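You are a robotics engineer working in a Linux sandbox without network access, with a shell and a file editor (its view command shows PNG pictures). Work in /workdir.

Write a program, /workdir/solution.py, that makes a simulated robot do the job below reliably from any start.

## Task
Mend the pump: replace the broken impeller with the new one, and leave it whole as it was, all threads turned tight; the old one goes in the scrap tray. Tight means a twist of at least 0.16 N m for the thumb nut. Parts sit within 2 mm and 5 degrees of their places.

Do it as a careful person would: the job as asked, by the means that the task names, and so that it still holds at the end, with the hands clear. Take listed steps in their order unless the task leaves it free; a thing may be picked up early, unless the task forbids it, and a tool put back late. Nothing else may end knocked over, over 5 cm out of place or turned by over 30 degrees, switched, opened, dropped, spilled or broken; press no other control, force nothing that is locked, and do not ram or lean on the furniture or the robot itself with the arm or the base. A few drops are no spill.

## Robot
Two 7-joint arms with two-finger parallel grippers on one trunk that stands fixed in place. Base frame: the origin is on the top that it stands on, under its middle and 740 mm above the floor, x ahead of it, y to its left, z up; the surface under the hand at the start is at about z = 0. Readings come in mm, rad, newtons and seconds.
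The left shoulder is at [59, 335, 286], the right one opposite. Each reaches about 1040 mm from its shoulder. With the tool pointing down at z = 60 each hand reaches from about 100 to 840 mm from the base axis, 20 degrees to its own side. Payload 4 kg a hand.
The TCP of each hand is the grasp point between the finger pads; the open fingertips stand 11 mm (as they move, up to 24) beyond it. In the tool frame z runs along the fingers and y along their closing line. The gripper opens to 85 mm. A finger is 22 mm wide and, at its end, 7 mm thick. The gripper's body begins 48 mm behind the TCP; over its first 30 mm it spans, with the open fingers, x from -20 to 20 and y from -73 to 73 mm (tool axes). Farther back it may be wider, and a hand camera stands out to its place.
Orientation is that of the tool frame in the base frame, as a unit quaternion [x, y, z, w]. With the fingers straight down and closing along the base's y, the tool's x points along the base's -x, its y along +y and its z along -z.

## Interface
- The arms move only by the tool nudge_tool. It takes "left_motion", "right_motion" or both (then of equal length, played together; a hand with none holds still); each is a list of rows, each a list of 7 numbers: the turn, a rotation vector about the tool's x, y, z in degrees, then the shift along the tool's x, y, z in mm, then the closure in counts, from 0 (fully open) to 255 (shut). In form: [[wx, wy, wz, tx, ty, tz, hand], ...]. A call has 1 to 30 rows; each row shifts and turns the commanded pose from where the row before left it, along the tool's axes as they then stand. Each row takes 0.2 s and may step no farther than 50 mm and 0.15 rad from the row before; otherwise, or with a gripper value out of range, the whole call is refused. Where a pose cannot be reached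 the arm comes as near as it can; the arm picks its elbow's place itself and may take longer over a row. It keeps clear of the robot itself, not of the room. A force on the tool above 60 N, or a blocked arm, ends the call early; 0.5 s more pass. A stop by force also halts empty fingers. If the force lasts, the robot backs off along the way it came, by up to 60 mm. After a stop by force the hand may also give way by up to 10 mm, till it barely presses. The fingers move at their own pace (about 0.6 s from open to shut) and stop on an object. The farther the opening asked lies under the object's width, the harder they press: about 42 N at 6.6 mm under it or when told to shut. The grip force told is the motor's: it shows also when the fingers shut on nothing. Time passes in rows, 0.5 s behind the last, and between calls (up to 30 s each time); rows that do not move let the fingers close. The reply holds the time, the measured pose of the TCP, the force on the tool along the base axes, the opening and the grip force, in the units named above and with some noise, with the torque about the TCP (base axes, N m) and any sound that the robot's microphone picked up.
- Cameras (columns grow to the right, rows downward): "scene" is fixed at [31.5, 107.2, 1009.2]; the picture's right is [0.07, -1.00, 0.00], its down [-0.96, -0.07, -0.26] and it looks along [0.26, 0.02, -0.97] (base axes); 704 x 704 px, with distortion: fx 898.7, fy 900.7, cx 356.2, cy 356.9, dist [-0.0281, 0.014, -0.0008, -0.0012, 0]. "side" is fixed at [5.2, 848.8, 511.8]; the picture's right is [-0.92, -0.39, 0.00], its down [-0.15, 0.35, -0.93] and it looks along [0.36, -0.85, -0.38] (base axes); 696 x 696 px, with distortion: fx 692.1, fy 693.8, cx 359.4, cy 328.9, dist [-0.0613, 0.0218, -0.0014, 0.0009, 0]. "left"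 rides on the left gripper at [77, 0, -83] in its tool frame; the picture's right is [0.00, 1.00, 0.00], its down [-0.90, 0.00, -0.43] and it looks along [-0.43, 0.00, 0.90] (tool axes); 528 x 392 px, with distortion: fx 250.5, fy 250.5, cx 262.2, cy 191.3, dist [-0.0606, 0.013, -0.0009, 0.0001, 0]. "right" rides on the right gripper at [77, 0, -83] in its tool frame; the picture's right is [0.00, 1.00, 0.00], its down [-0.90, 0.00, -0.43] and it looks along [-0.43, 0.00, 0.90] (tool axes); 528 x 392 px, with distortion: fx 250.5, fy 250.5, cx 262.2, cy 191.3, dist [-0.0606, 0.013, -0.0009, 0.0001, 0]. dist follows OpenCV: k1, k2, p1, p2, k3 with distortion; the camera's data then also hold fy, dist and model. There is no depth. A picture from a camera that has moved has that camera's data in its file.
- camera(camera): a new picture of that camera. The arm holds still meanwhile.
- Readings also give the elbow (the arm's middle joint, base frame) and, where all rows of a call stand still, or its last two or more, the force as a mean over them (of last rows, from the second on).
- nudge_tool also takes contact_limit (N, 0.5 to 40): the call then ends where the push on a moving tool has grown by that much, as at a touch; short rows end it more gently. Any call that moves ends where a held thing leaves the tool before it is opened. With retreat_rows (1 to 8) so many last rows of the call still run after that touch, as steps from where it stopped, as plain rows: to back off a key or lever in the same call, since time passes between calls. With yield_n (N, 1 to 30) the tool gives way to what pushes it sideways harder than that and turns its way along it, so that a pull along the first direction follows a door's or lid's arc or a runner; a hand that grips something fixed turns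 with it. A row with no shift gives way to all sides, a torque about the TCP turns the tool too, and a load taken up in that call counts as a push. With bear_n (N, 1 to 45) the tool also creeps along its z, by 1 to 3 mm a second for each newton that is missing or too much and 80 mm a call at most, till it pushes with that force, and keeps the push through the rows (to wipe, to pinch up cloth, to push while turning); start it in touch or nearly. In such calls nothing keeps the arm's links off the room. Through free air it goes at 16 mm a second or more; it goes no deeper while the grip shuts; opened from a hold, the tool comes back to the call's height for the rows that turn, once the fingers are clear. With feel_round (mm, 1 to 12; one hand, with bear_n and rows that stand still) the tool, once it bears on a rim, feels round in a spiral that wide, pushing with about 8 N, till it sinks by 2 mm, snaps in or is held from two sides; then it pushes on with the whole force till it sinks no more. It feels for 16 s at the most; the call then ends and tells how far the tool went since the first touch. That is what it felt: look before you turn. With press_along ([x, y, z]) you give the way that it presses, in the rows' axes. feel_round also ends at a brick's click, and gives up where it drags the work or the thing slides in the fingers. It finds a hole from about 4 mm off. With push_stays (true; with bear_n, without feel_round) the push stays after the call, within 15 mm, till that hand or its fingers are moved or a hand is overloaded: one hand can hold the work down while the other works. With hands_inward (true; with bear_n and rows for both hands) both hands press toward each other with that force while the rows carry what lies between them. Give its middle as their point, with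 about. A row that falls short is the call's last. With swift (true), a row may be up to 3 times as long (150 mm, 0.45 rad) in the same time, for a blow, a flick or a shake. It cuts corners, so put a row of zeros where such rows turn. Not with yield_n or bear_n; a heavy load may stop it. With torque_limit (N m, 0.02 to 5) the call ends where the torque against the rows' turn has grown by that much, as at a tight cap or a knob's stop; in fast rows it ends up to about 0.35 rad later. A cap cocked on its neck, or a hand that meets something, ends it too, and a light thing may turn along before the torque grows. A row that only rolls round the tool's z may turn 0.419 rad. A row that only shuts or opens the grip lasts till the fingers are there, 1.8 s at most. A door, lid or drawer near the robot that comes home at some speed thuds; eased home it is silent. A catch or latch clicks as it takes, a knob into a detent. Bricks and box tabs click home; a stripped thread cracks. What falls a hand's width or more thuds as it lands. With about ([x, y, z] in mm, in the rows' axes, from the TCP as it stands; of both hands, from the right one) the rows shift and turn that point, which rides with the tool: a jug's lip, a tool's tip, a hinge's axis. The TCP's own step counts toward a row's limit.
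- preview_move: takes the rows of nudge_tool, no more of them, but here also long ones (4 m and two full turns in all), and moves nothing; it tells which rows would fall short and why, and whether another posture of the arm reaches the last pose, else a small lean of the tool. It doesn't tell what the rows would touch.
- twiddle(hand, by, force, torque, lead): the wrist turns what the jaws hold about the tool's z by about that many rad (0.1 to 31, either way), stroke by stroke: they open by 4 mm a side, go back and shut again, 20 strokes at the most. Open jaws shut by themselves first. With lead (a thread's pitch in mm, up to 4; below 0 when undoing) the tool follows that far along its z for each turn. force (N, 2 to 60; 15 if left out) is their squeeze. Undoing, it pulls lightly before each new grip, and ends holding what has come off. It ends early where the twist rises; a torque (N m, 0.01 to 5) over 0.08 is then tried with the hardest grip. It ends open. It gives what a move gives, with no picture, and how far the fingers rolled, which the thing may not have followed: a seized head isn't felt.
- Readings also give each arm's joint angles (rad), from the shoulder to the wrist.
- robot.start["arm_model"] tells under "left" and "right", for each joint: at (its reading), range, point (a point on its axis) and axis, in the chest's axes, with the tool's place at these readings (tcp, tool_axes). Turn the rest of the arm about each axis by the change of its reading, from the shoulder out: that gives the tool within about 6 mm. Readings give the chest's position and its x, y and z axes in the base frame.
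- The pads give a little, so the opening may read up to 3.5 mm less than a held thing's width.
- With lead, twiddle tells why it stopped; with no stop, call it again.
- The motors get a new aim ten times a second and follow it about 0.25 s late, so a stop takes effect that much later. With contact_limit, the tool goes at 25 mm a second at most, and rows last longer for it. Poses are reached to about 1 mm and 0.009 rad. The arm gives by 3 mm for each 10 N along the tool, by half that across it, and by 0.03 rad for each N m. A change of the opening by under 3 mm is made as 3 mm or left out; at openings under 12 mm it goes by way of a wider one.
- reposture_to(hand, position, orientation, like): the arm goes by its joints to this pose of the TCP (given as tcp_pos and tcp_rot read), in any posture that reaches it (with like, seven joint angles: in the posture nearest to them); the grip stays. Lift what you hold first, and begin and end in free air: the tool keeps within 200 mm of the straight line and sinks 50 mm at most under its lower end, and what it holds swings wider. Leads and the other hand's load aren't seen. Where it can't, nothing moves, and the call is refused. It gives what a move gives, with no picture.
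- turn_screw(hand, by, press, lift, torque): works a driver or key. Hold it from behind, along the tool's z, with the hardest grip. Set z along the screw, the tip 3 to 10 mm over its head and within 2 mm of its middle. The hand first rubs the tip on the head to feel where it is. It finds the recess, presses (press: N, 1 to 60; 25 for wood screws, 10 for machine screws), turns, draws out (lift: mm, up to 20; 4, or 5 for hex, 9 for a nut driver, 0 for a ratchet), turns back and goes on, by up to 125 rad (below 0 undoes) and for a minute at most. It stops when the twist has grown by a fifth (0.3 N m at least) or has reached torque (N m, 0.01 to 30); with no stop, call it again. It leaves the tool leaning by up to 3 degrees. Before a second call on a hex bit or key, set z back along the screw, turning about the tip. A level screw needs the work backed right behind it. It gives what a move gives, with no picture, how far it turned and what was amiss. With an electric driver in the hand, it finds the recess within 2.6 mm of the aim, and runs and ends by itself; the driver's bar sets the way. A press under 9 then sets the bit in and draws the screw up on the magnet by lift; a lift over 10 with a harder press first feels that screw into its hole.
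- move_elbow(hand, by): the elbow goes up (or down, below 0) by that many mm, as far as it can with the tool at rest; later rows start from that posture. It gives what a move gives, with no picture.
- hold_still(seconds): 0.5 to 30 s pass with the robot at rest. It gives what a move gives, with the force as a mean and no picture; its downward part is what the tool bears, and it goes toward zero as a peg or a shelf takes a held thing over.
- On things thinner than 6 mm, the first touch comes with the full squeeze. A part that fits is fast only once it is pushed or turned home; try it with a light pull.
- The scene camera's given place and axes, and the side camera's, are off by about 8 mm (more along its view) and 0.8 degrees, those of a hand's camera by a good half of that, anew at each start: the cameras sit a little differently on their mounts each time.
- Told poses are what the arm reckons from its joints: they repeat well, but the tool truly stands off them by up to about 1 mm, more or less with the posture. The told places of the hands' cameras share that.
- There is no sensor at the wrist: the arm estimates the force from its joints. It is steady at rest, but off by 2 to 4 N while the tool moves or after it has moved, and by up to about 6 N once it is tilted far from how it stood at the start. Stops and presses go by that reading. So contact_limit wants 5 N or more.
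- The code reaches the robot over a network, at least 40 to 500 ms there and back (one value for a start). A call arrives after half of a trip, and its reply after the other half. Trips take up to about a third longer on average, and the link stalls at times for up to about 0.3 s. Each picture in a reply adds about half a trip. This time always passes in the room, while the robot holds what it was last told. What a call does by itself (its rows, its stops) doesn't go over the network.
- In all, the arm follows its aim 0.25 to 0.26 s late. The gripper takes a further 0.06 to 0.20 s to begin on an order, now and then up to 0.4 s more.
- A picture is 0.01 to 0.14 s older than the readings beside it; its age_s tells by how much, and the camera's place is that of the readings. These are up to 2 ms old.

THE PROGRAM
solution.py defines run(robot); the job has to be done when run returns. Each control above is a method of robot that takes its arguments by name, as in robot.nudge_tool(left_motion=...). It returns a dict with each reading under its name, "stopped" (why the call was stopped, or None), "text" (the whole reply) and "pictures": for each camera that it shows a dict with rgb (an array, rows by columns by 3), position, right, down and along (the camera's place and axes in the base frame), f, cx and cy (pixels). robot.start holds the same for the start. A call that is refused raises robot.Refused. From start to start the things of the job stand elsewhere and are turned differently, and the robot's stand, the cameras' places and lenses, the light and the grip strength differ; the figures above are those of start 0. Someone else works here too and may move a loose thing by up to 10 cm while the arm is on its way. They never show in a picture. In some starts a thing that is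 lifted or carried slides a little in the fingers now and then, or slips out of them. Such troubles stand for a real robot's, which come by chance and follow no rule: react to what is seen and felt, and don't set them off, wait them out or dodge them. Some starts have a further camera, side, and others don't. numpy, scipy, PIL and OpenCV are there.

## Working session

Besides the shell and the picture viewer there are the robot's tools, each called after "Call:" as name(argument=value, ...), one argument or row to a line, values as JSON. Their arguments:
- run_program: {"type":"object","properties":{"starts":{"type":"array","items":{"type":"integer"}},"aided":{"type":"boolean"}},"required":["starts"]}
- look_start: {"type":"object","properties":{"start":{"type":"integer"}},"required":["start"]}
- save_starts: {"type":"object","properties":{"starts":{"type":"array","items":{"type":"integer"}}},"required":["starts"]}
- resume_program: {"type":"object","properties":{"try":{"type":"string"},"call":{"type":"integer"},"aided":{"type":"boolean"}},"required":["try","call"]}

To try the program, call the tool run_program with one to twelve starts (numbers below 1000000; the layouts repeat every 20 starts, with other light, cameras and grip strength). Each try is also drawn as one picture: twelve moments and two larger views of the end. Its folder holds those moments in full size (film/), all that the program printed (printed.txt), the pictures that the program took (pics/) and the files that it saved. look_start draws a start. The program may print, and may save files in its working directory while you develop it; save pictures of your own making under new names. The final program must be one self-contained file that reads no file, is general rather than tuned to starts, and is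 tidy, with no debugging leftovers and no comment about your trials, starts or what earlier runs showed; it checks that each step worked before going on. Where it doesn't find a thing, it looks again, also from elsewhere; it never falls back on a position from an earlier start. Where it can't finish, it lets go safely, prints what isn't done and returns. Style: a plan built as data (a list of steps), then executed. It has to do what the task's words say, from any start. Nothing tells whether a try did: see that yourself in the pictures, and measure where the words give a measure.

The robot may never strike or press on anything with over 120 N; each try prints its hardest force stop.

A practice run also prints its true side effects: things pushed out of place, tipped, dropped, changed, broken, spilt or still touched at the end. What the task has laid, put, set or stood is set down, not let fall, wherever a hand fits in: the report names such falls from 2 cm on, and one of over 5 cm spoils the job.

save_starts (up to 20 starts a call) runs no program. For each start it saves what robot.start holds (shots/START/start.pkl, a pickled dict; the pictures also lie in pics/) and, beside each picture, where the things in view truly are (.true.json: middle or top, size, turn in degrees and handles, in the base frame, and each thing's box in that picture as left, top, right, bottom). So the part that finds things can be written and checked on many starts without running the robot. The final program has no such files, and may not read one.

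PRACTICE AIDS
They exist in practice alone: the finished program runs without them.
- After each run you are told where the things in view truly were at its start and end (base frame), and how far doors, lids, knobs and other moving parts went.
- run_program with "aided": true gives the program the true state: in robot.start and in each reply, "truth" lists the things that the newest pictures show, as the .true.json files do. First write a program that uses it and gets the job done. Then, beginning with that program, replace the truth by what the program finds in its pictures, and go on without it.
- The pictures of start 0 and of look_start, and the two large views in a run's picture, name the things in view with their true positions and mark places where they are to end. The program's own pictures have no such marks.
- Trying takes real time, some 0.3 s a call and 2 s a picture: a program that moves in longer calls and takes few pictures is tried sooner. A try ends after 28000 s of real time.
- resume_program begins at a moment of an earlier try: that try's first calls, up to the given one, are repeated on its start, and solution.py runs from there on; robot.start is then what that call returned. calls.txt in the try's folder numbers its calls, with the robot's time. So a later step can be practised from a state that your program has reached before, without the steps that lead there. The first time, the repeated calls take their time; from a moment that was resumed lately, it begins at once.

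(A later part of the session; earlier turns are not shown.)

```bash
cd /workdir; cat src/h_hands.py src/i_plan.py; cat dev.py; cat ed.py
```

```text
class Job(Eyes):
    """The steps of the repair. Each can be tried again from wherever it was left."""

    def get_ready(self):
        left, right = Arm(self.robot, 'left'), self.arm
        high = left.stance + UP * (410 - left.stance[2])
        left.move(high, np.r_[left.shoulder[:2] + (210, 105), high[2:]], climb=25)
        right.move(right.stance + UP * (410 - right.stance[2]), climb=25)
        right.read(self.robot.reposture_to(
            hand='right', position=[380, -150, 400], like=[0.6, 0.25, -0.05, 1.4, 0, 1.5, 0.6],
            orientation=Rotation.from_matrix(attitude(-90, 0)).as_quat().tolist()))

    # ------------------------------------------------------------ taking hold

    def grasps(self, part, pose, yaws, lean=0):
        """Stances that hold a part which stands at this pose."""
        yaws = np.asarray(yaws, float)
        leans = np.full(len(yaws), float(lean))
        tips = pose([0, 0, part.grip + 11 * abs(np.sin(np.radians(lean)))])
        return self.arm.unwound(np.c_[tips - fingertip(part.width) * attitude(yaws, leans)[..., 2], yaws, leans])

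    def best_grasp(self, part, for_seat=False):
        """The best way to take a part; with for_seat, one in which it can also be put in its place."""
        pose = self.pose_of(part)
        yaws = pose.yaw + part.hand_yaws
        room = self.room(less=[pose if part in self.loose else self.pump])
        slants = [(0, 0)]
        if part in self.loose and not for_seat:
            slants = product((0, -15, 15), range(-30, 31, 5))
        options = [(skew, self.grasps(part, pose, yaws + skew, lean)) for skew, lean in slants]
        stances = np.concatenate([stances for _, stances in options])
        merit = np.concatenate([self.rate(stances, part.opening, room) - abs(skew) for skew, stances in options])
        if for_seat:
            seat, room = self.seat_of(part), self.room(less=[self.pump])
            merit += [self.rate(self.grasps(part, seat, yaw + seat.yaw - pose.yaw + np.arange(0, 360, part.key)),
                                part.opening, room).max() for yaw in yaws]
        return stances[merit.argmax()] if np.isfinite(merit).any() else None

    def reach_for(self, part, choose):
        """Bring the open fingers round a part, in the grasp that choose gives, looking twice on the way."""
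        arm = self.arm
        for _ in range(5):
            grasp, planned = choose(), self.pose_of(part)
            if grasp is None:
                return False
            on_part = planned.inverse() * tool_of(grasp)
            if abs(arm.width - part.opening) > 3:
                self.travel(arm.stance + UP * max(0, CARRY + 25 - arm.stance[2]))
                arm.open(part.opening)
            self.travel(grasp + UP * 95)
            for rise in (part.shape.height - part.grip + 10, None):
                if not self.sight(part, self.look()) or apart(planned, self.pose_of(part)) > 6:
                    break
                grasp = arm.unwound(stance_of(self.pose_of(part) * on_part))
                if rise:
                    arm.move(grasp + UP * (rise + 35))
                    arm.lower(grasp + UP * rise, push=8, climb=5)
            else:
                arm.settle(grasp + UP * (part.shape.height - part.grip + 4))
                if arm.lower(grasp) > 3.5:
                    raise Trouble(f'the fingers do not go round the {part.name}')
                return True
        raise Trouble(f'the {part.name} does not stay put')

    def take_hold(self, part):
        """Note how the part that the fingers are shut on sits in them."""
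        if abs(self.arm.width - part.width) > 4:
            raise Trouble(f'the fingers have not got the {part.name}')
        pose = self.pose_of(part)
        found = fit([part.shape], pose, [self.look()], (2, 2, 0.2, 0, 0, 3 * bool(part.shape.period)))
        self.held, self.hold = part, self.arm.tool.inverse() * (found.pose if found.support > 0.4 else pose)

    def check_hold(self, view):
        """See how far the held part has slid in the fingers; tells the height of its foot."""
        shape, pose = self.held.shape, self.pose_of(self.held)
        give = (0, 0, 2, 0, 0, 1 * bool(shape.period))
        found = max((fit([shape], pose.nudged((0, 0, -slide)), [view], give, (3, 2))
                     for slide in (0, 3, 6, 9, -3)), key=lambda found: found.count)
        if found.support > 0.4 and abs(found.pose.pos[2] - pose.pos[2]) > 2.3:
            self.hold = self.arm.tool.inverse() * found.pose
        return self.pose_of(self.held).pos[2]

    def pick(self, part, for_seat=False):
        """Take a part and lift it clear; False if there is no such grasp."""
        if not self.reach_for(part, lambda: self.best_grasp(part, for_seat)):
            return False
        self.arm.shut()
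        self.take_hold(part)
        self.lift()
        return True

    def lift(self):
        """Raise the held part clear of the pump or the ground; if it sticks on the pump, leave it there."""
        arm, part = self.arm, self.held
        pose, start = self.pose_of(part), arm.stance
        self.loose[part] = pose
        if np.linalg.norm(pose.xy - self.seat_of(part).xy) > 10:
            return arm.move(start + UP * 5, climb=4)
        arm.move(start + UP * max(0, part.mouth + 12 - pose.pos[2]), climb=4)
        if self.pump_lifted(part, self.look()):
            arm.lower(start - UP * 3, push=12)
            del self.loose[part]
            self.let_go()
            raise Trouble(f'the {part.name} sticks on the pump')

    # ------------------------------------------------------------ setting down

    def holding_at(self, pose):
        """The stance that brings the held part to this pose."""
        return self.arm.unwound(stance_of(pose * self.hold.inverse()))

    def free_place(self):
        """A pose on the bare mat, near the pump, with room for the held part and the hand."""
        part = self.held
        kept = [pose(cylinder(60, 0, 20)) for other, pose in self.loose.items()
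                if other is NEW_IMPELLER and other is not part]
        room = self.room(more=kept)
        places = FLOOR[::4, ::4].reshape(-1, 3)
        places = places[(places[:, 0] > 110) & (places[:, 0] < BACK) & (np.abs(places[:, 1] + 40) < 290)]
        from_shoulder = np.linalg.norm((places - self.arm.shoulder)[:, :2], axis=1)
        places = places[from_shoulder > 280]
        options = []
        for yaw in range(0, 360, 30):
            now = self.holding_at(Pose(yaw=yaw))
            later = min(self.grasps(part, Pose(yaw=yaw), part.hand_yaws + yaw),
                        key=lambda grasp: abs(wrap(grasp[3] - now[3])))
            now, later = (self.arm.unwound(grasp + np.pad(places, ((0, 0), (0, 2)))) for grasp in (now, later))
            gap = room.shape_gap(part.shape, yaw, places)
            merit = (np.where(gap > 8, np.minimum(gap, 22), -np.inf)
                     + (self.rate(now, part.opening, room) + self.rate(later, part.opening, room)) / 2
                     - np.linalg.norm(places - self.pump.pos, axis=1) / 15
                     - np.abs(now[:, 3] - self.arm.stance[3]) / 60)
            options.append((merit.max(), Pose(places[merit.argmax()], yaw=yaw)))
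        merit, pose = max(options, key=lambda option: option[0])
        if not np.isfinite(merit):
            raise Trouble(f'there is no room for the {part.name}')
        return pose

    def set_down(self, pose):
        """Stand the held part at a pose, by touch, and see that it stands there."""
        arm, part = self.arm, self.held
        self.travel(self.holding_at(pose) + UP * 65)
        self.check_hold(self.look())
        arm.lower(self.holding_at(pose) + UP * 12, push=8, climb=5)
        arm.lower(self.holding_at(pose) - UP * 5)
        if self.check_hold(self.look()) > pose.pos[2] + 10:
            self.bare &= ~footprint(pose(part.shape.pieces[0]), grow=6)
            raise Trouble(f'something is under the {part.name}')
        self.loose[part] = upright(self.pose_of(part), pose.pos[2])
        self.let_go()
        arm.move(arm.stance + UP * 50)
        if not self.sight(part, self.look()):
            raise Trouble(f'the {part.name} did not stay where it was set down')

    def let_go(self):
        part, self.held = self.held, None
        self.arm.open(part.opening)
        self.arm.move(self.arm.stance + UP * (part.shape.height - part.grip + 8), climb=6)

    # ------------------------------------------------------------ putting in place

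    def fetch(self, part):
        """Take a part so that it can go on the pump; if it lies badly for that, move it first."""
        for _ in range(2):
            if self.pick(part, for_seat=True):
                return
            if not self.pick(part):
                break
            self.set_down(self.free_place())
        raise Trouble(f'the hand cannot get at the {part.name}')

    def line_up(self, part, turn):
        """Hold the part just above its place, measuring both afresh on the way."""
        for _ in range(4):
            for z in (CARRY, part.mouth + 10):
                goal = self.holding_at(self.seat_of(part, z).nudged(turn=(0, 0, turn)))
                if z == CARRY:
                    self.travel(goal)
                else:
                    self.arm.lower(goal, push=8, climb=5)
                view = self.look()
                self.check_hold(view)
                if not self.sight_pump(view):
                    break
            else:
                return
        raise Trouble('the pump does not stay put')

    def guide_in(self, part, depth, turn):
        """Bring the held part down its place until its foot rests at this height."""
        arm = self.arm
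        for aside in SECOND_TRIES:
            self.line_up(part, turn)
            shift = np.r_[arm.tool.axes[:2, :2] @ aside, 0]
            above, below = (self.holding_at(self.seat_of(part, z).nudged(shift, (0, 0, turn)))
                            for z in (part.mouth + 4, depth - 2 - part.push / 2))
            arm.settle(above)
            arm.lower(below, part.push)
            if -2.5 < self.check_hold(self.look()) - depth < part.slack:
                del self.loose[part]
                return
            self.lift()
        raise Trouble(f'the {part.name} does not go in')

    def check_seat(self, part, heights=(0,)):
        """See that a part is in its place; with heights, tells how far above its seat it is."""
        for view in islice(self.looks_around(self.pump.xy), 3):
            height = self.above_seat(part, view, heights)
            if height is not None and -3.5 < height < max(heights) + 3:
                return height
        self.loose[part] = self.seat_of(part)
        raise Trouble(f'the {part.name} is not seen in its place')

    def take_off(self, part):
        if not self.pick(part):
            raise Trouble(f'the hand cannot get at the {part.name}')
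        self.set_down(self.free_place())

    def scrap(self, part):
        if not self.pick(part):
            raise Trouble(f'the hand cannot get at the {part.name}')
        for _ in range(4):
            poses = [Pose([*self.tray.xy, TRAY_FLOOR], yaw=yaw) for yaw in range(0, 360, 15)]
            merit = self.rate(np.array([self.holding_at(pose) for pose in poses]), part.opening,
                              self.room(less=[self.tray]))
            if not np.isfinite(merit).any():
                raise Trouble('the hand cannot get at the tray')
            pose = poses[merit.argmax()]
            self.travel(self.holding_at(pose) + UP * 100)
            if self.sight_tray(self.look()) and np.linalg.norm(self.tray.xy - pose.xy) < 5:
                return self.set_down(pose)
        raise Trouble('the tray does not stay put')

    def put_on(self, part):
        if part in self.loose:
            self.fetch(part)
            turns = np.arange(0, 360, part.key)
            stances = np.array([self.holding_at(self.seat_of(part).nudged(turn=(0, 0, turn))) for turn in turns])
            merit = self.rate(stances, part.opening, self.room(less=[self.pump]))
            merit -= np.abs(stances[:, 3] - self.arm.stance[3]) / 60
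            self.guide_in(part, part.seat[2], turns[merit.argmax()])
            self.let_go()
        self.check_seat(part)

    # ------------------------------------------------------------ the thumb nuts

    def stroke_range(self, nut):
        """The least and the greatest yaw between which the hand has room to turn on a nut."""
        stances = self.grasps(nut, self.seat_of(nut), np.arange(0, 360, 3))
        stances = stances[np.argsort(stances[:, 3])]
        gaps = self.room(less=[self.pump]).hand_gap(stances, nut.opening)
        for margin in (5, 1, -3):
            runs, count = ndimage.label(self.arm.reaches(stances) & (gaps > margin))
            yaws = max((stances[runs == run, 3] for run in range(1, count + 1)), key=len, default=[])
            if len(yaws) > 10:
                spare = max(0, yaws[-1] - yaws[0] - 200) / 2
                return yaws[0] + spare, yaws[-1] - spare
        raise Trouble(f'the hand has no room to turn {nut.name}')

    def nut_grasp(self, nut, end):
        """The stance round a nut on its stud, at one end of the hand's range."""
        return self.grasps(nut, self.seat_of(nut), [self.stroke_range(nut)[end]])[0]

    def reach_for_nut(self, nut, end):
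        self.reach_for(nut, lambda: self.nut_grasp(nut, end))

    def run_nut(self, nut, turns):
        """Turn a nut on by so many turns (below 0: off), or till it is firm. Ends holding it."""
        arm = self.arm
        low, high = self.stroke_range(nut)
        strokes = int(abs(360 * turns) / (high - low)) + 1
        angle = 360 * turns / strokes
        for stroke in range(1, strokes + 1):
            arm.shut()
            if abs(arm.width - nut.width) > 4:
                raise Trouble(f'the fingers have not got {nut.name}')
            before = arm.stance[3]
            press = 1.2 if turns > 0 and self.turns[nut] < 1 else 0
            arm.roll(angle, PITCH, press, torque_limit=FIRM if turns > 0 else 2 * FIRM)
            self.turns[nut] += (before - arm.stance[3]) / 360
            if arm.stopped and turns < 0:
                raise Trouble(f'{nut.name} does not turn')
            if arm.stopped or stroke == strokes:
                return
            arm.open(nut.opening)
            arm.roll(-angle, press=-press)

    def unscrew(self, nut):
        if nut in self.loose:
            return self.take_off(nut)
        self.reach_for_nut(nut, end=0)
        self.run_nut(nut, -max(self.turns[nut] + 0.4, 1))
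        self.turns[nut] = 0
        self.take_hold(nut)
        self.lift()
        self.set_down(self.free_place())

    def screw_on(self, nut):
        if nut in self.loose:
            self.turns[nut] = 0
            self.fetch(nut)
            turn = self.stroke_range(nut)[1] - self.holding_at(self.seat_of(nut))[3]
            self.guide_in(nut, self.seat_of(nut).pos[2], turn)
            self.held = None
        else:
            self.reach_for_nut(nut, end=1)
        self.run_nut(nut, max(THREAD_TURNS - 0.25 - self.turns[nut], 0.1))
        self.arm.open(nut.opening)
        height = self.check_seat(nut, heights=(0, 3, 6))
        if height > 3:
            self.turns[nut] = max(0, THREAD_TURNS - height / PITCH)
            raise Trouble(f'{nut.name} has not run down')

    def tighten(self, nut):
        """Turn a nut till the wrist feels it snug, then on with the hardest grip till it is firm."""
        self.reach_for_nut(nut, end=1)
        low, high = self.stroke_range(nut)
        span = min(high - low, 85)
        for _ in range(int(1300 / span)):
            snug = self.arm.twiddle(span, SNUG)
            self.arm.move(self.nut_grasp(nut, end=1))
            if snug:
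                self.run_nut(nut, 0.3)
                self.turns[nut] = THREAD_TURNS
                return self.arm.open(nut.opening)
        raise Trouble(f'{nut.name} does not get tight')

    # ------------------------------------------------------------ ending

    def check_work(self):
        for nut in NUTS:
            self.check_seat(nut)
        self.sight_tray(self.look_down(self.tray.xy))
        self.sight(OLD_IMPELLER, self.look())
        if self.ground(self.loose[OLD_IMPELLER].xy) != TRAY_FLOOR:
            self.scrap(OLD_IMPELLER)

    def stand_clear(self):
        self.travel(LOOKOUTS[2])

    def recover(self):
        """After trouble: set down what is held, or note where it fell, and lift the open hand."""
        arm, part = self.arm, self.held
        if part and arm.gripping:
            self.lift()
            return self.set_down(self.free_place())
        if part:
            self.loose[part] = upright(self.pose_of(part), self.ground(self.pose_of(part).xy))
            self.held = None
        if arm.closure == SHUT:
            arm.open(part.opening if part else arm.width + 8)
        arm.move(arm.stance + UP * max(0, CARRY + 25 - arm.stance[2]), climb=8)


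# ---------------------------------------------------------------- the plan

STACK = [CLAMP_RING, PUMP_HOUSING, COIN_TRAP, LOCK_CAP]

PLAN = [
    ('move the arms to where they work', Job.get_ready),
    ('find the pump, the tray and the new impeller', Job.survey),
    *[(f'unscrew {nut.name}', Job.unscrew, nut) for nut in NUTS],
    *[(f'take off the {part.name}', Job.take_off, part) for part in STACK],
    ('put the broken impeller in the scrap tray', Job.scrap, OLD_IMPELLER),
    *[(f'put on the {part.name}', Job.put_on, part) for part in [NEW_IMPELLER, *reversed(STACK)]],
    *[(f'screw on {nut.name}', Job.screw_on, nut) for nut in reversed(NUTS)],
    *[(f'tighten {nut.name}', Job.tighten, nut) for nut in NUTS],
    ('look the work over', Job.check_work),
    ('take the hand away', Job.stand_clear),
]


def attempt(robot, words, action, *things):
    try:
        action(*things)
    except (Trouble, robot.Refused) as trouble:
        print(f'Could not {words}: {trouble}')
        return False
    return True


def carry_out(job, words, action, *things):
    """Try a step a few times, getting the hand free after each failure."""
    for _ in range(4):
        if attempt(job.robot, words, action, job, *things):
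            return True
        any(attempt(job.robot, 'get the hand free', job.recover) for _ in range(3))
    return False


def run(robot):
    job = Job(robot)
    for number, step in enumerate(PLAN):
        if not carry_out(job, *step):
            print('Not done:', '; '.join(words for words, *_ in PLAN[number:]))
            return
    print('The pump is mended.')


# ======================= development tracing =======================
import pickle, sys, time, traceback, os
np.set_printoptions(precision=1, suppress=True, linewidth=200)
class _Spy:
    def __init__(s, robot): s.r = robot; s.start = robot.start; s.Refused = robot.Refused; s.last = robot.start; s.truth = robot.start.get('truth') or []; s.n = 0; s.pics = 0; s.clock = robot.start['clock']
    def __getattr__(s, name):
        def call(**k):
            o = getattr(s.r, name)(**k); s.n += 1; s.clock = o.get('clock', s.clock)
            if name == 'camera': s.truth = o.get('truth') or []; s.pics += 1
            else:
                s.last = o
                heard = [l for l in o['text'].split('\n') if l.startswith('heard')]
                if name == 'twiddle' or heard or (o['stopped'] and 'changed by as much' not in o['stopped']):
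                    _log(f"  !{name} {heard or ''} {o['stopped']} rolled={o.get('fingers rolled')} p={np.array(o['right_tcp_pos'])} w={o['right_grip_width']} q={np.array(o['right_joint angles'])}")
            return o
        return call
_F = None; _S = None; _J = None; _META = []
def _log(t): _F.write(f'{_S.clock:7.1f} #{_S.n:<4d} {t}\n'); _F.flush()
_NAMES = {id(BOARD): 'pump motor', id(NUT): 'thumb nut', id(CAP): 'lock cap', id(TRAP): 'coin trap', id(HOUSING): 'pump housing', id(RING): 'clamp ring', id(IMPELLER): 'new impeller', id(BROKEN_IMPELLER): 'broken impeller', id(TRAY): 'scrap tray'}
def _true(shape, pose):
    c = []
    for t in _S.truth:
        if t['name'] == _NAMES.get(id(shape)) and 'centre' in t:
            off = {id(HOUSING): 16.2, id(RING): 0}.get(id(shape), 0)
            p = np.array(t['centre'][:2], float) - rot('z', t['yaw'])[:2, 0] * off
            if shape is RING: p = p + rot('z', t['yaw'])[:2, 0] * 11.6
            c.append((np.linalg.norm(p - pose.xy), f"err={pose.xy - p} dyaw={wrap(pose.yaw - t['yaw'], shape.period or 360):.0f} z={t['foot_top_z'][0]:.0f} tilt={t['tilt']:.0f}"))
    return min(c)[1] if c else ''
_fit = fit
def fit(shapes, pose, views, *a, **k):
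    f = _fit(shapes, pose, views, *a, **k); who = sys._getframe(1).f_code.co_name
    if who in ('sight_pump', 'take_hold', 'roll_back'):
        _log(f"    {who} {_NAMES[id(shapes[0])]} s={f.support:.2f} n={f.count} at={f.pose.pos} yaw={f.pose.yaw:.1f} d={f.pose.pos - pose.pos} {_true(shapes[0], f.pose)}")
    if who == '<genexpr>': _LAST.append(f)
    if who in ('<listcomp>', 'pump_lifted') and shapes[0] is BOARD and len(a) > 1 and a[1] == (8, 4, 2): _log(f'      lift fit s={f.support:.2f} n={f.count} z={f.pose.pos[2]:.1f} up={f.pose.axes[:2, 2] * 57}')
    return f
_LAST = []
_settle_on = settle_on
def settle_on(shape, pose, view, window):
    f = _settle_on(shape, pose, view, window); who = sys._getframe(1).f_code.co_name
    if who.startswith('sight'):
        _log(f"    {who} {_NAMES[id(shape)]} " + (f"s={f.support:.2f} n={f.count} at={f.pose.pos} d={f.pose.pos - pose.pos} {_true(shape, f.pose)}" if f else f'NONE {_true(shape, pose)}'))
    return f
def _after(cls, name, say):
    old = getattr(cls, name)
    def new(self, *a, **k):
        _LAST.clear(); r = old(self, *a, **k); t = say(self, r, *a, **k)
        if t: _log(t)
        return r
    setattr(cls, name, new)
def _look(j, v):
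    _META.append(dict(n=_S.n, pos=j.arm.tool.pos, axes=j.arm.tool.axes, width=j.arm.width, truth=_S.truth, lens=j.lens.errors.copy(), mat=j.mat, who=sys._getframe(2).f_code.co_name,
                      held=j.held and j.held.name, hold=j.held and (j.hold.pos, j.hold.axes), pump=j.pump and (j.pump.pos, j.pump.yaw)))
_after(Eyes, 'look', _look)
_after(Eyes, 'seek', lambda j, r, name, shape, *a, **k: f'  SEEK {name} -> {r.pos} {_true(shape, r)}')
_after(Eyes, 'calibrate', lambda j, r, *a: f'  lens {j.lens.errors.round(2).tolist()} {_true(BOARD, j.pump)}')
_after(Job, 'check_hold', lambda j, r, v: f"    check_hold z={r:.1f} hold={j.hold.pos} s={max(_LAST, key=lambda f: f.count).support:.2f} {_true(j.held.shape, j.pose_of(j.held))}")
_after(Job, 'take_hold', lambda j, r, p: f"  HOLD {p.name} hold={j.hold.pos} w={j.arm.width} ff={_S.last['right_finger_force']} stance={j.arm.stance} q={np.array(_S.last['right_joint angles'])}")
_after(Eyes, 'pump_lifted', lambda j, r, p, v: f"    lifted={r}")
_after(Eyes, 'above_seat', lambda j, r, p, v, h=0: f"    above_seat {p.name} {r and round(r, 1)} s={max(_LAST, key=lambda f: f.count).support if _LAST else 0:.2f} {_true(p.shape, j.seat_of(p))}")
_after(Arm, 'roll', lambda a, r, ang, *x, **k: f"      roll {ang:.0f} {a.stance} F={np.array(_S.last['right_contact_force'])} T={_S.last['right_torque'][2]} q={np.array(_S.last['right_joint angles'])}" if VERBOSE and k.get('torque_limit') else None)
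def _nuts():
    p = [t for t in _S.truth if 'motor' in t['name']]
    if not p: return ''
    p = p[0]; return f"pump {p['centre'][:2]} {p['yaw']} nuts " + str(sorted((int((np.degrees(np.arctan2(t['centre'][1] - p['centre'][1], t['centre'][0] - p['centre'][0])) - p['yaw']) % 360 // 120) + 1, (t['yaw'] - p['yaw']) % 360) for t in _S.truth if 'thumb' in t['name'] and t['centre'][2] > 100))
_after(Job, 'reach_for_nut', lambda j, r, n, end: f'  RANGE {np.round(j.stroke_range(n))} {_nuts()}')
_after(Job, 'check_seat', lambda j, r, n, **k: f'  SEATED {_nuts()}' if n in NUTS else None)
_after(Arm, 'lower', lambda a, r, goal, *x, **k: f'    lower short={r:.1f} off={a.stance[:2] - goal[:2]} F={np.array(_S.last["right_contact_force"])}' if a.stopped else None)
_after(Arm, 'settle', lambda a, r, goal: f'    settle off={a.stance - goal}' if np.hypot(*(a.stance - goal)[:2]) > .35 else None)
VERBOSE = False
_attempt = attempt
def attempt(robot, words, action, *things):
    _log('== ' + words); j = _J
    pickle.dump(dict(lens=j.lens.errors, mat=j.mat, bare=np.packbits(j.bare), pump=j.pump and (j.pump.pos, j.pump.axes), tray=j.tray and (j.tray.pos, j.tray.axes), closure=j.arm.closure,
                     loose={p.name: (q.pos, q.axes) for p, q in j.loose.items()}, turns={p.name: t for p, t in j.turns.items()}, words=words), open(f'state_{_S.n:04d}.pkl', 'wb'))
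    try: action(*things)
    except (Trouble, robot.Refused) as trouble:
        _log(f'** TROUBLE {trouble} [{" < ".join(f.name for f in traceback.extract_tb(trouble.__traceback__)[:0:-1])}]'); print(f'{_S.clock:.0f} Could not {words}: {trouble}')
        return False
    return True
_Job = Job
RESUME = None
def Job(robot):
    global _J, PLAN
    _J = j = _Job(robot)
    if RESUME:
        d = pickle.load(open(RESUME, 'rb')); parts = {p.name: p for p in NUTS + STACK + [OLD_IMPELLER, NEW_IMPELLER]}
        j.lens.adjust(d['lens']); j.mat = d['mat']; j.bare = np.unpackbits(d['bare'])[:j.bare.size].reshape(j.bare.shape) > 0; j.pump = Pose(*d['pump']); j.tray = Pose(*d['tray']); j.arm.closure = d['closure']
        j.loose = {parts[n]: Pose(*q) for n, q in d['loose'].items()}; j.turns = {parts[n]: t for n, t in d['turns'].items()}
        PLAN = PLAN[[s[0] for s in PLAN].index(d['words']):]
    return j
_run = run
def run(robot):
    global _F, _S
    _F = open('trace.txt', 'w'); _S = _Spy(robot); t0 = time.time()
    try: _run(_S)
    except Exception: _log(traceback.format_exc()); raise
    finally:
        pickle.dump(_META, open('meta.pkl', 'wb')); print(f'robot {_S.clock:.0f} s, real {time.time() - t0:.0f} s, cpu {time.process_time():.0f}, calls {_S.n}, pictures {_S.pics}')
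def sub(path, old, new, count=1):
    s=open(path).read(); assert old in s, (path, old[:60]); open(path,'w').write(s.replace(old,new,count))
def cut(path, start, end, new):
    s=open(path).read(); a=s.index(start); b=s.index(end,a) if end else len(s); open(path,'w').write(s[:a]+new+s[b:])
A,B,C,D,E,F,G,H,I=['src/'+n+'.py' for n in 'a_head b_shapes c_view d_fit e_arm f_room g_job h_hands i_plan'.split()]
```

```bash
cd /workdir; for s in 101 102 104 105 106 108 109 110 111 112 113 114; do echo "== $s"; grep -E "TROUBLE|SEEK|heard|left the|crack" runs/021_start$s/trace.txt | grep -v "twiddle" | cut -c1-220; done
```

```text
== 101
   31.3 #17     SEEK the tray -> [111.6 148.1   0. ] err=[-0.4  0.1] dyaw=0 z=0 tilt=0
   31.3 #17     SEEK the new impeller -> [122.9 -39.9   0. ] err=[-0.1 -0.9] dyaw=1 z=0 tilt=0
  709.9 #320    !nudge_tool ['heard: pop'] None rolled=None p=[321.8 -48.6 134.1] w=15.9 q=[ 0.5  0.5 -0.4  2.   0.3  0.8  0.3]
  827.0 #403    !nudge_tool ['heard: snap'] stopped in row 11 (right hand): the force on the tool changed by as much as was asked; the commanded pose now lies on the row's line, as far along as the tool got rolled=None p
== 102
   35.8 #17     SEEK the tray -> [156.4  62.4   0. ] err=[1.4 0.4] dyaw=0 z=0 tilt=0
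   35.8 #17     SEEK the new impeller -> [137.3 -57.6   0. ] err=[1.3 0.4] dyaw=1 z=0 tilt=0
  799.0 #324    !nudge_tool ['heard: pop'] None rolled=None p=[332.1  23.6 133.5] w=15.7 q=[ 0.6  0.6 -0.4  1.8  0.3  0.9  0.5]
  918.7 #394    SEEK the lock cap -> [350.7 149.1   0. ] err=[0.7 1.1] dyaw=92 z=0 tilt=0
  984.0 #433    !nudge_tool ['heard: snap'] stopped in row 13 (right hand): the force on the tool changed by as much as was asked; the commanded pose now lies on the row's line, as far along as the tool got rolled=None p
== 104
   36.5 #17     SEEK the tray -> [188.9 121.2   0. ] err=[-2.1 -0.8] dyaw=0 z=0 tilt=0
   36.5 #17     SEEK the new impeller -> [ 361.  -227.4    0. ] err=[-0.  -0.4] dyaw=-0 z=0 tilt=0
  694.6 #314    !nudge_tool ['heard: pop'] None rolled=None p=[200.7 -83.7 134. ] w=15.5 q=[ 0.3  0.4 -0.9  2.2  0.4  0.7  0.3]
  810.4 #405    !nudge_tool ['heard: snap'] stopped in row 10 (right hand): the force on the tool changed by as much as was asked; the commanded pose now lies on the row's line, as far along as the tool got rolled=None p
== 105
   35.0 #17     SEEK the tray -> [242.4 147.    0. ] err=[0.4 0. ] dyaw=-0 z=0 tilt=0
   35.0 #17     SEEK the new impeller -> [364.2 152.8   0. ] err=[ 0.2 -0.2] dyaw=0 z=0 tilt=0
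  757.5 #310    !nudge_tool ['heard: pop'] None rolled=None p=[205.5 -52.8 133.6] w=15.6 q=[ 0.5  0.4 -0.7  2.2  0.4  0.7  0.3]
  890.4 #394    !nudge_tool ['heard: snap'] stopped in row 11 (right hand): the force on the tool changed by as much as was asked; the commanded pose now lies on the row's line, as far along as the tool got rolled=None p
 1404.3 #619    SEEK the thumb nut 1 -> [77.4 43.4  0. ] err=[0.4 0.4] dyaw=-45 z=0 tilt=0
== 106
   30.8 #17     SEEK the tray -> [351.1  55.5   0. ] err=[0.1 0.5] dyaw=0 z=0 tilt=0
   30.8 #17     SEEK the new impeller -> [ 312.  -220.8    0. ] err=[-0.   1.2] dyaw=0 z=0 tilt=0
  699.0 #318    !nudge_tool ['heard: pop'] None rolled=None p=[170.1  -5.1 133.6] w=15.6 q=[ 0.7  0.4 -0.7  2.1  0.4  0.8  0.2]
  817.9 #405    !nudge_tool ['heard: snap'] stopped in row 12 (right hand): the force on the tool changed by as much as was asked; the commanded pose now lies on the row's line, as far along as the tool got rolled=None p
== 108
   33.6 #17     SEEK the tray -> [266.6  77.5   0. ] err=[-1.4 -0.5] dyaw=0 z=0 tilt=0
   33.6 #17     SEEK the new impeller -> [ 383.8 -157.7    0. ] err=[-1.2  0.3] dyaw=0 z=0 tilt=0
  755.0 #312    !nudge_tool ['heard: pop'] None rolled=None p=[ 224.2 -105.1  133.8] w=15.5 q=[ 0.3  0.3 -0.7  2.3  0.3  0.7  0.4]
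  825.0 #357    SEEK the new impeller -> [ 378.6 -103.6   -0. ] err=[-0.4  0.4] dyaw=0 z=0 tilt=0
  895.2 #401    !nudge_tool ['heard: snap'] stopped in row 11 (right hand): the force on the tool changed by as much as was asked; the commanded pose now lies on the row's line, as far along as the tool got rolled=None p
== 109
   34.2 #17     SEEK the tray -> [181.9 156.    0. ] err=[-0.1 -1. ] dyaw=0 z=0 tilt=0
   34.2 #17     SEEK the new impeller -> [ 280.7 -181.5    0. ] err=[-0.3 -0.5] dyaw=0 z=0 tilt=0
  770.6 #315    !nudge_tool ['heard: pop'] None rolled=None p=[243.1   4.6 133.8] w=15.5 q=[ 0.8  0.4 -0.4  2.   0.3  0.8  0.5]
  905.5 #399    !nudge_tool ['heard: snap'] stopped in row 10 (right hand): the force on the tool changed by as much as was asked; the commanded pose now lies on the row's line, as far along as the tool got rolled=None p
== 110
   30.7 #17     SEEK the tray -> [254.7  98.9   0. ] err=[-0.3 -1.1] dyaw=0 z=0 tilt=0
   30.7 #17     SEEK the new impeller -> [ 142.  -152.6    0. ] err=[-0.   0.4] dyaw=-0 z=0 tilt=0
  695.3 #311    !nudge_tool ['heard: pop'] None rolled=None p=[282.1 -60.8 133.7] w=15.5 q=[ 0.5  0.4 -0.5  2.1  0.3  0.7  0.4]
  837.5 #414    !nudge_tool ['heard: snap'] stopped in row 10 (right hand): the force on the tool changed by as much as was asked; the commanded pose now lies on the row's line, as far along as the tool got rolled=None p
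== 111
   35.9 #17     SEEK the tray -> [145.2 -76.9   0. ] err=[-0.8  0.1] dyaw=-0 z=0 tilt=0
   35.9 #17     SEEK the new impeller -> [ 117.4 -210.5    0. ] err=[ 1.4 -0.5] dyaw=-0 z=0 tilt=0
  350.1 #247  ** TROUBLE the fingers have not got thumb nut 1 [run_nut < unscrew]
  375.8 #261    SEEK the pump -> [ 386.2 -195.2    0. ] err=[ 0.2 -0.2] dyaw=-0 z=0 tilt=0
  375.8 #261  ** TROUBLE the hand has no room to turn thumb nut 1 [stroke_range < nut_grasp < <lambda> < reach_for < reach_for_nut < new < unscrew]
  376.9 #262  ** TROUBLE the hand has no room to turn thumb nut 1 [stroke_range < nut_grasp < <lambda> < reach_for < reach_for_nut < new < unscrew]
  377.7 #263  ** TROUBLE the hand has no room to turn thumb nut 1 [stroke_range < nut_grasp < <lambda> < reach_for < reach_for_nut < new < unscrew]
== 112
   32.4 #17     SEEK the tray -> [192.5 115.7   0. ] err=[-0.5  0.7] dyaw=0 z=0 tilt=0
   32.4 #17     SEEK the new impeller -> [181.1  -2.2   0. ] err=[-0.9  0.8] dyaw=0 z=0 tilt=0
  786.1 #373    !nudge_tool ['heard: pop'] None rolled=None p=[364.7 -68.1 134.1] w=15.5 q=[ 0.4  0.5 -0.4  1.9  0.2  0.8  0.4]
  907.7 #459    !nudge_tool ['heard: snap'] stopped in row 11 (right hand): the force on the tool changed by as much as was asked; the commanded pose now lies on the row's line, as far along as the tool got rolled=None p
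== 113
   30.4 #17     SEEK the tray -> [145.8  36.5   0. ] err=[0.8 0.5] dyaw=-0 z=0 tilt=0
   30.4 #17     SEEK the new impeller -> [ 389.6 -126.3    0. ] err=[0.6 0.7] dyaw=1 z=0 tilt=0
  718.7 #328    !nudge_tool ['heard: pop'] None rolled=None p=[355.3  47.4 134.3] w=15.8 q=[ 0.6  0.6 -0.5  1.6  0.3  1.   0.3]
  840.2 #415    !nudge_tool ['heard: snap'] stopped in row 13 (right hand): the force on the tool changed by as much as was asked; the commanded pose now lies on the row's line, as far along as the tool got rolled=None p
== 114
   32.8 #17     SEEK the tray -> [351.4 124.5   0. ] err=[-0.6 -0.5] dyaw=-0 z=0 tilt=0
   32.8 #17     SEEK the new impeller -> [ 387.5 -111.6    0. ] err=[-0.5 -0.6] dyaw=-1 z=0 tilt=0
  715.1 #313    !nudge_tool ['heard: pop'] None rolled=None p=[186.6 -24.9 134.1] w=15.5 q=[ 0.7  0.4 -0.7  2.1  0.4  0.7  0.3]
  832.3 #398    !nudge_tool ['heard: snap'] stopped in row 12 (right hand): the force on the tool changed by as much as was asked; the commanded pose now lies on the row's line, as far along as the tool got rolled=None p
  957.0 #491    SEEK the thumb nut 3 -> [298.4 -99.9   0. ] err=[-0.6  0.1] dyaw=8 z=0 tilt=0
```

```bash
cd /workdir; for s in 104 106; do echo "== $s"; awk '/== take off the housing/,/== take off the coin/' runs/021_start$s/trace.txt | cut -c1-220;  awk '/== put on the housing/,/== screw on/' runs/021_start$s/trace.txt | cut -c1-220; done
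```

```text
== 104
  606.9 #247  == take off the housing
  612.3 #251      sight_pump pump motor s=0.99 n=194 at=[200.4 -83.    0.1] yaw=-121.1 d=[-0.6 -0.3  0.1] err=[-1.6  0. ] dyaw=-0 z=0 tilt=0
  615.7 #254      sight_pump pump motor s=0.99 n=188 at=[201.  -82.6   0.1] yaw=-121.0 d=[0.5 0.3 0.1] err=[-1.   0.4] dyaw=-0 z=0 tilt=0
  619.1 #258      settle off=[-0.5 -0.5 -0.2  0.   0.1]
  623.1 #261      take_hold pump housing s=0.81 n=155 at=[200.6 -82.6  66. ] yaw=-119.8 d=[-0.4  0.1 -0. ] err=[-0.7  0.5] dyaw=1 z=66 tilt=0
  623.1 #261    HOLD housing hold=[-0.5  0.3 68.5] w=32.8 ff=36.7 stance=[200.9 -82.4 134.5 -76.   -0.3] q=[ 0.3  0.4 -0.9  2.2  0.5  0.7  0.3]
  626.4 #263        lift fit s=1.00 n=190 z=0.4 up=[-0.4  0.6]
  626.4 #263        lift fit s=0.99 n=189 z=0.9 up=[-0.2  0.4]
  626.4 #263        lift fit s=0.99 n=191 z=1.4 up=[-0.1  0.6]
  626.4 #263      lifted=False
  630.6 #265      check_hold z=59.5 hold=[-0.5  0.3 74.4] s=0.68 err=[-0.1  0.6] dyaw=1 z=59 tilt=2
  636.9 #269      check_hold z=1.2 hold=[-0.5  0.3 71.6] s=0.99 err=[-0.2  1.1] dyaw=1 z=0 tilt=0
  641.1 #273      sight pump housing s=1.00 n=206 at=[411.1 -29.3  -0. ] d=[ 0.  -0.6 -0. ] err=[-0.2  0.6] dyaw=-0 z=0 tilt=0
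  641.1 #273  == take off the coin trap
  855.3 #439  == put on the housing
  859.9 #443      sight pump housing s=1.00 n=202 at=[411.1 -29.5  -0. ] d=[-0.  -0.3 -0. ] err=[-0.2  0.3] dyaw=-0 z=0 tilt=0
  863.3 #446      sight pump housing s=0.97 n=198 at=[411.1 -29.3  -0. ] d=[0.1 0.2 0. ] err=[-0.1  0.5] dyaw=92 z=0 tilt=0
  865.9 #448      sight pump housing s=1.00 n=204 at=[411.3 -29.8  -0. ] d=[ 0.1 -0.5  0. ] err=[-0.  0.] dyaw=-0 z=0 tilt=0
  867.5 #450      sight pump housing s=1.00 n=203 at=[411.2 -29.4  -0. ] d=[-0.1  0.4  0. ] err=[-0.1  0.4] dyaw=-0 z=0 tilt=0
  871.1 #453      sight pump housing s=0.96 n=198 at=[411.1 -29.4  -0. ] d=[-0.   0.1  0. ] err=[-0.1  0.4] dyaw=92 z=0 tilt=0
  873.8 #455      sight pump housing s=1.00 n=204 at=[411.4 -29.4  -0. ] d=[ 0.2 -0.  -0. ] err=[0.1 0.4] dyaw=-0 z=0 tilt=0
  875.4 #457      sight pump housing s=1.00 n=203 at=[410.9 -29.9  -0. ] d=[-0.5 -0.5  0. ] err=[-0.4 -0.1] dyaw=-0 z=0 tilt=0
  878.8 #460      sight pump housing s=0.97 n=197 at=[411.3 -29.5  -0. ] d=[0.4 0.5 0. ] err=[0.  0.3] dyaw=-6 z=0 tilt=0
  885.0 #465      take_hold pump housing s=0.98 n=190 at=[410.9 -29.8   0. ] yaw=-96.2 d=[-0.4 -0.3  0. ] err=[-0.7  0. ] dyaw=-4 z=0 tilt=0
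  885.0 #465    HOLD housing hold=[ 0.4  0.2 68. ] w=33.6 ff=36.2 stance=[411.2 -29.9  68.  -52.    0.2] q=[ 0.3  0.8 -0.7  1.8  0.7  0.9  0.9]
  890.1 #468      check_hold z=152.3 hold=[ 0.4  0.2 68. ] s=0.96 err=[-0.4 -0.2] dyaw=-5 z=152 tilt=0
  890.1 #468      sight_pump pump motor s=1.00 n=172 at=[200.8 -83.1   0. ] yaw=-121.1 d=[0.2 0.4 0. ] err=[-0.2 -0.1] dyaw=-0 z=0 tilt=0
  892.4 #470      check_hold z=115.4 hold=[ 0.4  0.2 68. ] s=0.97 err=[0.3 0. ] dyaw=-5 z=115 tilt=0
  892.4 #470      sight_pump pump motor s=0.99 n=186 at=[200.8 -82.9   0.1] yaw=-121.0 d=[0.1 0.3 0.1] err=[-0.2  0.1] dyaw=-0 z=0 tilt=0
  895.9 #474      settle off=[-0.6 -0.3 -0.1  0.  -0.3]
  902.3 #476      lower short=4.8 off=[0.5 0.1] F=[-0.2  0.3  2.4]
  902.3 #477      check_hold z=65.8 hold=[ 0.4  0.2 68. ] s=0.93 err=[0.6 0.4] dyaw=-5 z=66 tilt=0
  906.8 #481      sight_pump pump motor s=0.99 n=192 at=[200.6 -83.    0.1] yaw=-121.1 d=[-0.3 -0.1  0.1] err=[-0.4 -0. ] dyaw=-0 z=0 tilt=0
  906.8 #481      above_seat housing -0.0 s=0.87 err=[-0.6 -0.6] dyaw=-5 z=66 tilt=0
  906.8 #481  == put on the clamp ring
  911.8 #485      sight clamp ring s=1.00 n=293 at=[350.4  50.    0. ] d=[ 0.2 -0.1  0. ] err=[-0.4 -0.4] dyaw=1 z=0 tilt=0
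  915.1 #488      sight clamp ring s=0.99 n=336 at=[350.4  50.    0. ] d=[-0.1  0.1  0. ] err=[-0.5 -0.3] dyaw=1 z=0 tilt=0
  918.5 #492      settle off=[-0.7  0.4 -1.2 -0.1 -0.2]
  922.1 #495      take_hold clamp ring s=0.94 n=311 at=[350.5  50.3   0.3] yaw=-150.4 d=[0.1 0.2 0.3] err=[-0.4 -0.1] dyaw=1 z=0 tilt=0
  922.1 #495    HOLD clamp ring hold=[ 0.5 -0.  27. ] w=40.7 ff=36.4 stance=[ 350.4   50.    27.3 -105.5    0.5] q=[ 0.6  0.8 -0.5  1.7  0.5  0.7 -0.1]
  927.3 #498      check_hold z=151.3 hold=[ 0.5 -0.  27. ] s=0.65 err=[-0.3 -0.3] dyaw=0 z=151 tilt=0
  927.3 #498      sight_pump pump motor s=0.99 n=178 at=[200.7 -82.7   0.1] yaw=-121.1 d=[0.2 0.3 0.1] err=[-0.3  0.3] dyaw=-0 z=0 tilt=0
  928.6 #500      check_hold z=137.0 hold=[ 0.5 -0.  27. ] s=0.67 err=[-0.4 -0.2] dyaw=0 z=137 tilt=0
  928.6 #500      sight_pump pump motor s=1.00 n=186 at=[200.5 -82.6   0.1] yaw=-121.0 d=[-0.3  0.1  0.1] err=[-0.5  0.4] dyaw=-0 z=0 tilt=0
  934.0 #503      lower short=5.4 off=[ 0.1 -0.4] F=[ 0.9 -0.4  0.8]
  934.0 #504      check_hold z=109.4 hold=[ 0.5 -0.  27. ] s=0.51 err=[-0.5  0. ] dyaw=-0 z=109 tilt=0
  938.5 #508      sight_pump pump motor s=1.00 n=192 at=[200.5 -83.1   0.1] yaw=-121.1 d=[ 0.  -0.5  0.1] err=[-0.5 -0.1] dyaw=-0 z=0 tilt=0
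  938.5 #508      above_seat clamp ring 0.1 s=0.56 err=[-0.6 -0.2] dyaw=-0 z=109 tilt=0
  938.5 #508  == screw on thumb nut 3
== 106
  612.5 #256  == take off the housing
  618.3 #260      sight_pump pump motor s=1.00 n=199 at=[170.7  -6.1   0.1] yaw=-119.0 d=[ 0.4 -0.3  0.1] err=[-0.3 -0.1] dyaw=-0 z=0 tilt=0
  621.9 #263      sight_pump pump motor s=0.99 n=191 at=[170.3  -5.8   0.2] yaw=-119.0 d=[-0.4  0.3  0.2] err=[-0.7  0.2] dyaw=0 z=0 tilt=0
  629.7 #270      take_hold pump housing s=0.81 n=171 at=[170.8  -6.5  66.2] yaw=-117.0 d=[ 0.6 -0.7  0.2] err=[-1.   0.3] dyaw=2 z=66 tilt=0
  629.7 #270    HOLD housing hold=[-0.1  0.2 68. ] w=32.6 ff=31.4 stance=[171.1  -6.  134.2 -73.9   0.3] q=[ 0.7  0.4 -0.6  2.1  0.4  0.8  0.2]
  633.1 #272        lift fit s=0.99 n=182 z=1.1 up=[-0.  -0.4]
  633.1 #272        lift fit s=1.00 n=185 z=1.4 up=[-0.1 -0.2]
  633.1 #272        lift fit s=0.99 n=182 z=1.9 up=[-0.  -0.3]
  633.1 #272      lifted=False
  637.9 #274      check_hold z=65.4 hold=[-0.1  0.2 68. ] s=0.96 err=[-0.2  0.2] dyaw=2 z=64 tilt=1
  644.8 #277      lower short=5.6 off=[0.9 0. ] F=[-2.   0.7  0.3]
  644.8 #278      check_hold z=0.6 hold=[-0.1  0.2 68. ] s=0.93 err=[-0.4  0.6] dyaw=2 z=0 tilt=1
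  648.8 #282      sight pump housing s=1.00 n=217 at=[150.7 190.1  -0. ] d=[-0.3 -0.8 -0. ] err=[-0.7 -0.2] dyaw=1 z=0 tilt=0
  648.8 #282  == take off the coin trap
  862.8 #438  == put on the housing
  867.7 #442      sight pump housing s=1.00 n=209 at=[151. 190.  -0.] d=[ 0.3 -0.1  0. ] err=[-0.4 -0.3] dyaw=1 z=0 tilt=0
  871.3 #445      sight pump housing s=0.98 n=208 at=[151.1 189.9  -0. ] d=[ 0.1 -0.1  0. ] err=[-0.3 -0.4] dyaw=93 z=0 tilt=0
  874.3 #447      sight pump housing s=1.00 n=213 at=[150.8 190.2  -0. ] d=[-0.3  0.2  0. ] err=[-0.6 -0.2] dyaw=0 z=0 tilt=0
  876.4 #449      sight pump housing s=1.00 n=208 at=[151.  189.9  -0. ] d=[ 0.2 -0.3  0. ] err=[-0.4 -0.4] dyaw=1 z=0 tilt=0
  880.0 #452      sight pump housing s=1.00 n=207 at=[151.  189.7  -0. ] d=[ 0.  -0.2  0. ] err=[-0.4 -0.6] dyaw=89 z=0 tilt=0
  884.0 #454      sight pump housing s=1.00 n=223 at=[151.3 190.5  -0. ] d=[0.3 0.8 0. ] err=[-0.1  0.2] dyaw=0 z=0 tilt=0
  887.1 #456      sight pump housing s=1.00 n=207 at=[151.  190.1  -0. ] d=[-0.3 -0.4  0. ] err=[-0.4 -0.2] dyaw=1 z=0 tilt=0
  890.6 #459      sight pump housing s=1.00 n=208 at=[150.8 189.7  -0. ] d=[-0.2 -0.3  0. ] err=[-0.6 -0.6] dyaw=3 z=0 tilt=0
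  894.5 #463      settle off=[ 0.1 -0.4  0.8 -0.1 -0. ]
  899.0 #466      take_hold pump housing s=1.00 n=215 at=[150.9 189.5   0.2] yaw=-57.3 d=[ 0.1 -0.2  0.2] err=[-0.2  0.4] dyaw=4 z=0 tilt=0
  899.0 #466    HOLD housing hold=[ 0.  -0.5 67.1] w=33.3 ff=31.4 stance=[150.8 190.2  67.3 -13.7   0.2] q=[ 1.   0.9 -0.7  1.5  0.7  1.   1. ]
  904.6 #469      check_hold z=151.7 hold=[ 0.  -0.5 67.1] s=0.98 err=[-1.1 -0.3] dyaw=4 z=152 tilt=0
  904.6 #469      sight_pump pump motor s=1.00 n=176 at=[170.3  -5.9   0.1] yaw=-119.0 d=[-0.1 -0.1  0.1] err=[-0.7  0.1] dyaw=0 z=0 tilt=0
  907.0 #471      check_hold z=114.9 hold=[ 0.  -0.5 67.1] s=0.98 err=[-0.9  0.3] dyaw=4 z=115 tilt=0
  907.0 #471      sight_pump pump motor s=1.00 n=186 at=[170.2  -5.6   0.1] yaw=-119.0 d=[-0.1  0.2  0.1] err=[-0.8  0.4] dyaw=0 z=0 tilt=0
  915.7 #475      lower short=5.0 off=[0.2 0.1] F=[-0.9  0.8  0.5]
  915.7 #476      check_hold z=66.0 hold=[ 0.  -0.5 67.1] s=0.79 err=[-0.4  0. ] dyaw=4 z=66 tilt=0
  920.4 #480      sight_pump pump motor s=0.99 n=199 at=[170.4  -5.7   0.1] yaw=-119.0 d=[ 0.2 -0.1  0.1] err=[-0.6  0.3] dyaw=0 z=0 tilt=0
  920.4 #480      above_seat housing -0.7 s=0.86 err=[-0.4 -0.3] dyaw=4 z=66 tilt=0
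  920.4 #480  == put on the clamp ring
  925.9 #484      sight clamp ring s=1.00 n=305 at=[360.3 -99.3   0. ] d=[0.1 0.3 0. ] err=[-0.9  0.7] dyaw=0 z=0 tilt=0
  929.4 #487      sight clamp ring s=1.00 n=335 at=[360.  -99.8   0. ] d=[-0.2 -0.5  0. ] err=[-1.2  0.2] dyaw=0 z=0 tilt=0
  933.1 #491      settle off=[ 0.6 -0.4 -0.1 -0.  -0.1]
  936.6 #494      take_hold clamp ring s=0.94 n=293 at=[359.5 -99.8   0.4] yaw=-120.1 d=[-0.5  0.   0.4] err=[-0.7  0.3] dyaw=-0 z=0 tilt=0
  936.6 #494    HOLD clamp ring hold=[-0.  -0.3 26.9] w=40.5 ff=30.8 stance=[359.7 -99.8  27.3 -89.5  -0.1] q=[ 0.4  0.7 -0.3  2.1  0.5  0.5  0.5]
  941.8 #497      check_hold z=152.3 hold=[-0.  -0.3 26.9] s=0.64 err=[-1.1 -0.7] dyaw=-0 z=152 tilt=0
  941.8 #497      sight_pump pump motor s=1.00 n=187 at=[170.6  -5.9   0.1] yaw=-119.0 d=[ 0.2 -0.2  0.1] err=[-0.4  0.1] dyaw=0 z=0 tilt=0
  943.5 #499      check_hold z=137.2 hold=[-0.  -0.3 26.9] s=0.68 err=[-0.6 -0.7] dyaw=-0 z=136 tilt=0
  943.5 #499      sight_pump pump motor s=1.00 n=209 at=[170.3  -5.9   0.2] yaw=-119.0 d=[-0.3  0.   0.2] err=[-0.7  0.1] dyaw=0 z=0 tilt=0
  951.9 #505      lower short=5.3 off=[0.2 0.4] F=[-1.8  0.1  0.1]
  951.9 #506      check_hold z=109.3 hold=[-0.  -0.3 26.9] s=0.59 err=[-1.  -0.2] dyaw=0 z=109 tilt=0
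  956.4 #510      sight_pump pump motor s=1.00 n=195 at=[170.7  -5.8   0.1] yaw=-119.0 d=[0.4 0.  0.1] err=[-0.3  0.2] dyaw=0 z=0 tilt=0
  956.4 #510      above_seat clamp ring -0.7 s=0.62 err=[-0.7 -0.7] dyaw=0 z=109 tilt=0
  956.4 #510  == screw on thumb nut 3
```

```bash
cd /workdir; ls runs/021_start104/pics | sed -n 1,400p | grep -E "^0?(44[0-9]|45[0-9]|46[0-9]|47[0-9]|48[01])" | head -40; cat mont.py; cat vis.py; cat ds.py
```

```text
444_right.json
444_right.png
447_right.json
447_right.png
449_right.json
449_right.png
457_right.json
457_right.png
461_right.json
461_right.png
465_right.json
465_right.png
468_right.json
468_right.png
475_right.json
475_right.png
478_right.json
478_right.png
480_right.json
480_right.png
import sys,cv2,numpy as np
def mont(ims,cols,out,scale=1.0,labels=None):
    ims=[cv2.imread(i) if isinstance(i,str) else i for i in ims]
    ims=[cv2.resize(i,None,fx=scale,fy=scale,interpolation=cv2.INTER_AREA if scale<1 else cv2.INTER_CUBIC) for i in ims]
    h=max(i.shape[0] for i in ims); w=max(i.shape[1] for i in ims)
    rows=(len(ims)+cols-1)//cols
    M=np.zeros((rows*h,cols*w,3),np.uint8)
    for k,i in enumerate(ims):
        i=i.copy()
        if labels: cv2.putText(i,str(labels[k]),(4,16),cv2.FONT_HERSHEY_SIMPLEX,0.55,(0,255,255),2)
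        M[k//cols*h:k//cols*h+i.shape[0],k%cols*w:k%cols*w+i.shape[1]]=i
    cv2.imwrite(out,M)
if __name__=='__main__':
    out=sys.argv[1]; cols=int(sys.argv[2]); sc=float(sys.argv[3]); f=sys.argv[4:]
    mont(f,cols,out,sc,[x.split('/')[-1][:-4] for x in f])
import glob
exec(''.join(open(f).read() for f in sorted(glob.glob('/workdir/src/[a-i]_*.py'))))
from ds import *
np.set_printoptions(precision=2,suppress=True,linewidth=200)
def mkview(e,mount=None,hint=None):
    tool=Pose(e['pos'],e['axes'])
    return View(e['pic'],mount or Lens(),hint,[tool(s) for s in finger_solids(e['width'])] if e['tag']!='scene' else ())
def truth(e,name): return [t for t in e['truth'] if t['name']==name and 'centre' in t]
def draw(e,view,items,z=1,crop=None):
    im=cv2.resize(bgr(e),None,fx=z,fy=z,interpolation=cv2.INTER_CUBIC)
    for shape,pose in items:
        p,n,ed,h,f=find_edges(shape,pose,view,2)
        if not len(p): continue
        uv=view.project(pose(p))
        for u,q,ok in zip(uv,ed,f):
            good=ok and np.linalg.norm(u-q)<1
            cv2.circle(im,tuple(np.round((u+.5)*z-.5).astype(int)),0 if z<3 else 1,(0,255,0) if good else (0,0,255),-1)
            if ok and not good: cv2.circle(im,tuple(np.round((q+.5)*z-.5).astype(int)),0 if z<3 else 1,(255,0,255),-1)
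    if crop is not None:
        c=view.project(crop[0]); r=crop[1]; x,y=(int(max(0,v-r)*z) for v in c); im=im[y:y+int(2*r*z),x:x+int(2*r*z)]
    return im
def calibrate(L,tag='calib',show=False):
    V=[e for e in L if e['tag']=='survey']; hint=mkview(V[2]).mat; lens=Lens()
    C=[e for e in L if e['tag']==tag]; T=truth(C[0],'pump motor')[0]
    pose=Pose([T['centre'][0]+6,T['centre'][1]-5,0],yaw=T['yaw']+1.5)
    views=[mkview(e,lens,hint) for e in C]
    G=(30,30,0,0,0,10); M=(5,5,10,.5,.5,.5,.6)
    f=fit([BOARD],pose,views,G,(16,10,6),M)
    f=fit([BOARD,THREE_NUTS],f.pose,views,G,(12,8,5,3),M)
    f=fit([BOARD,THREE_NUTS],f.pose,views+[mkview(e,lens,hint) for e in V],G,(6,4,3,2,2),M)
    return f,[mkview(e,lens,hint) for e in C],C,T,hint
import pickle,glob,numpy as np,cv2
from mont import mont
def load(run,s): return pickle.load(open(glob.glob(f'runs/{run}_start{s}/log.pkl')[0],'rb'))
def bgr(e): return np.ascontiguousarray(e['pic']['rgb'][:,:,::-1])
S16=[1,2,3,4,5,6,7,10,11,12,18,19]
```

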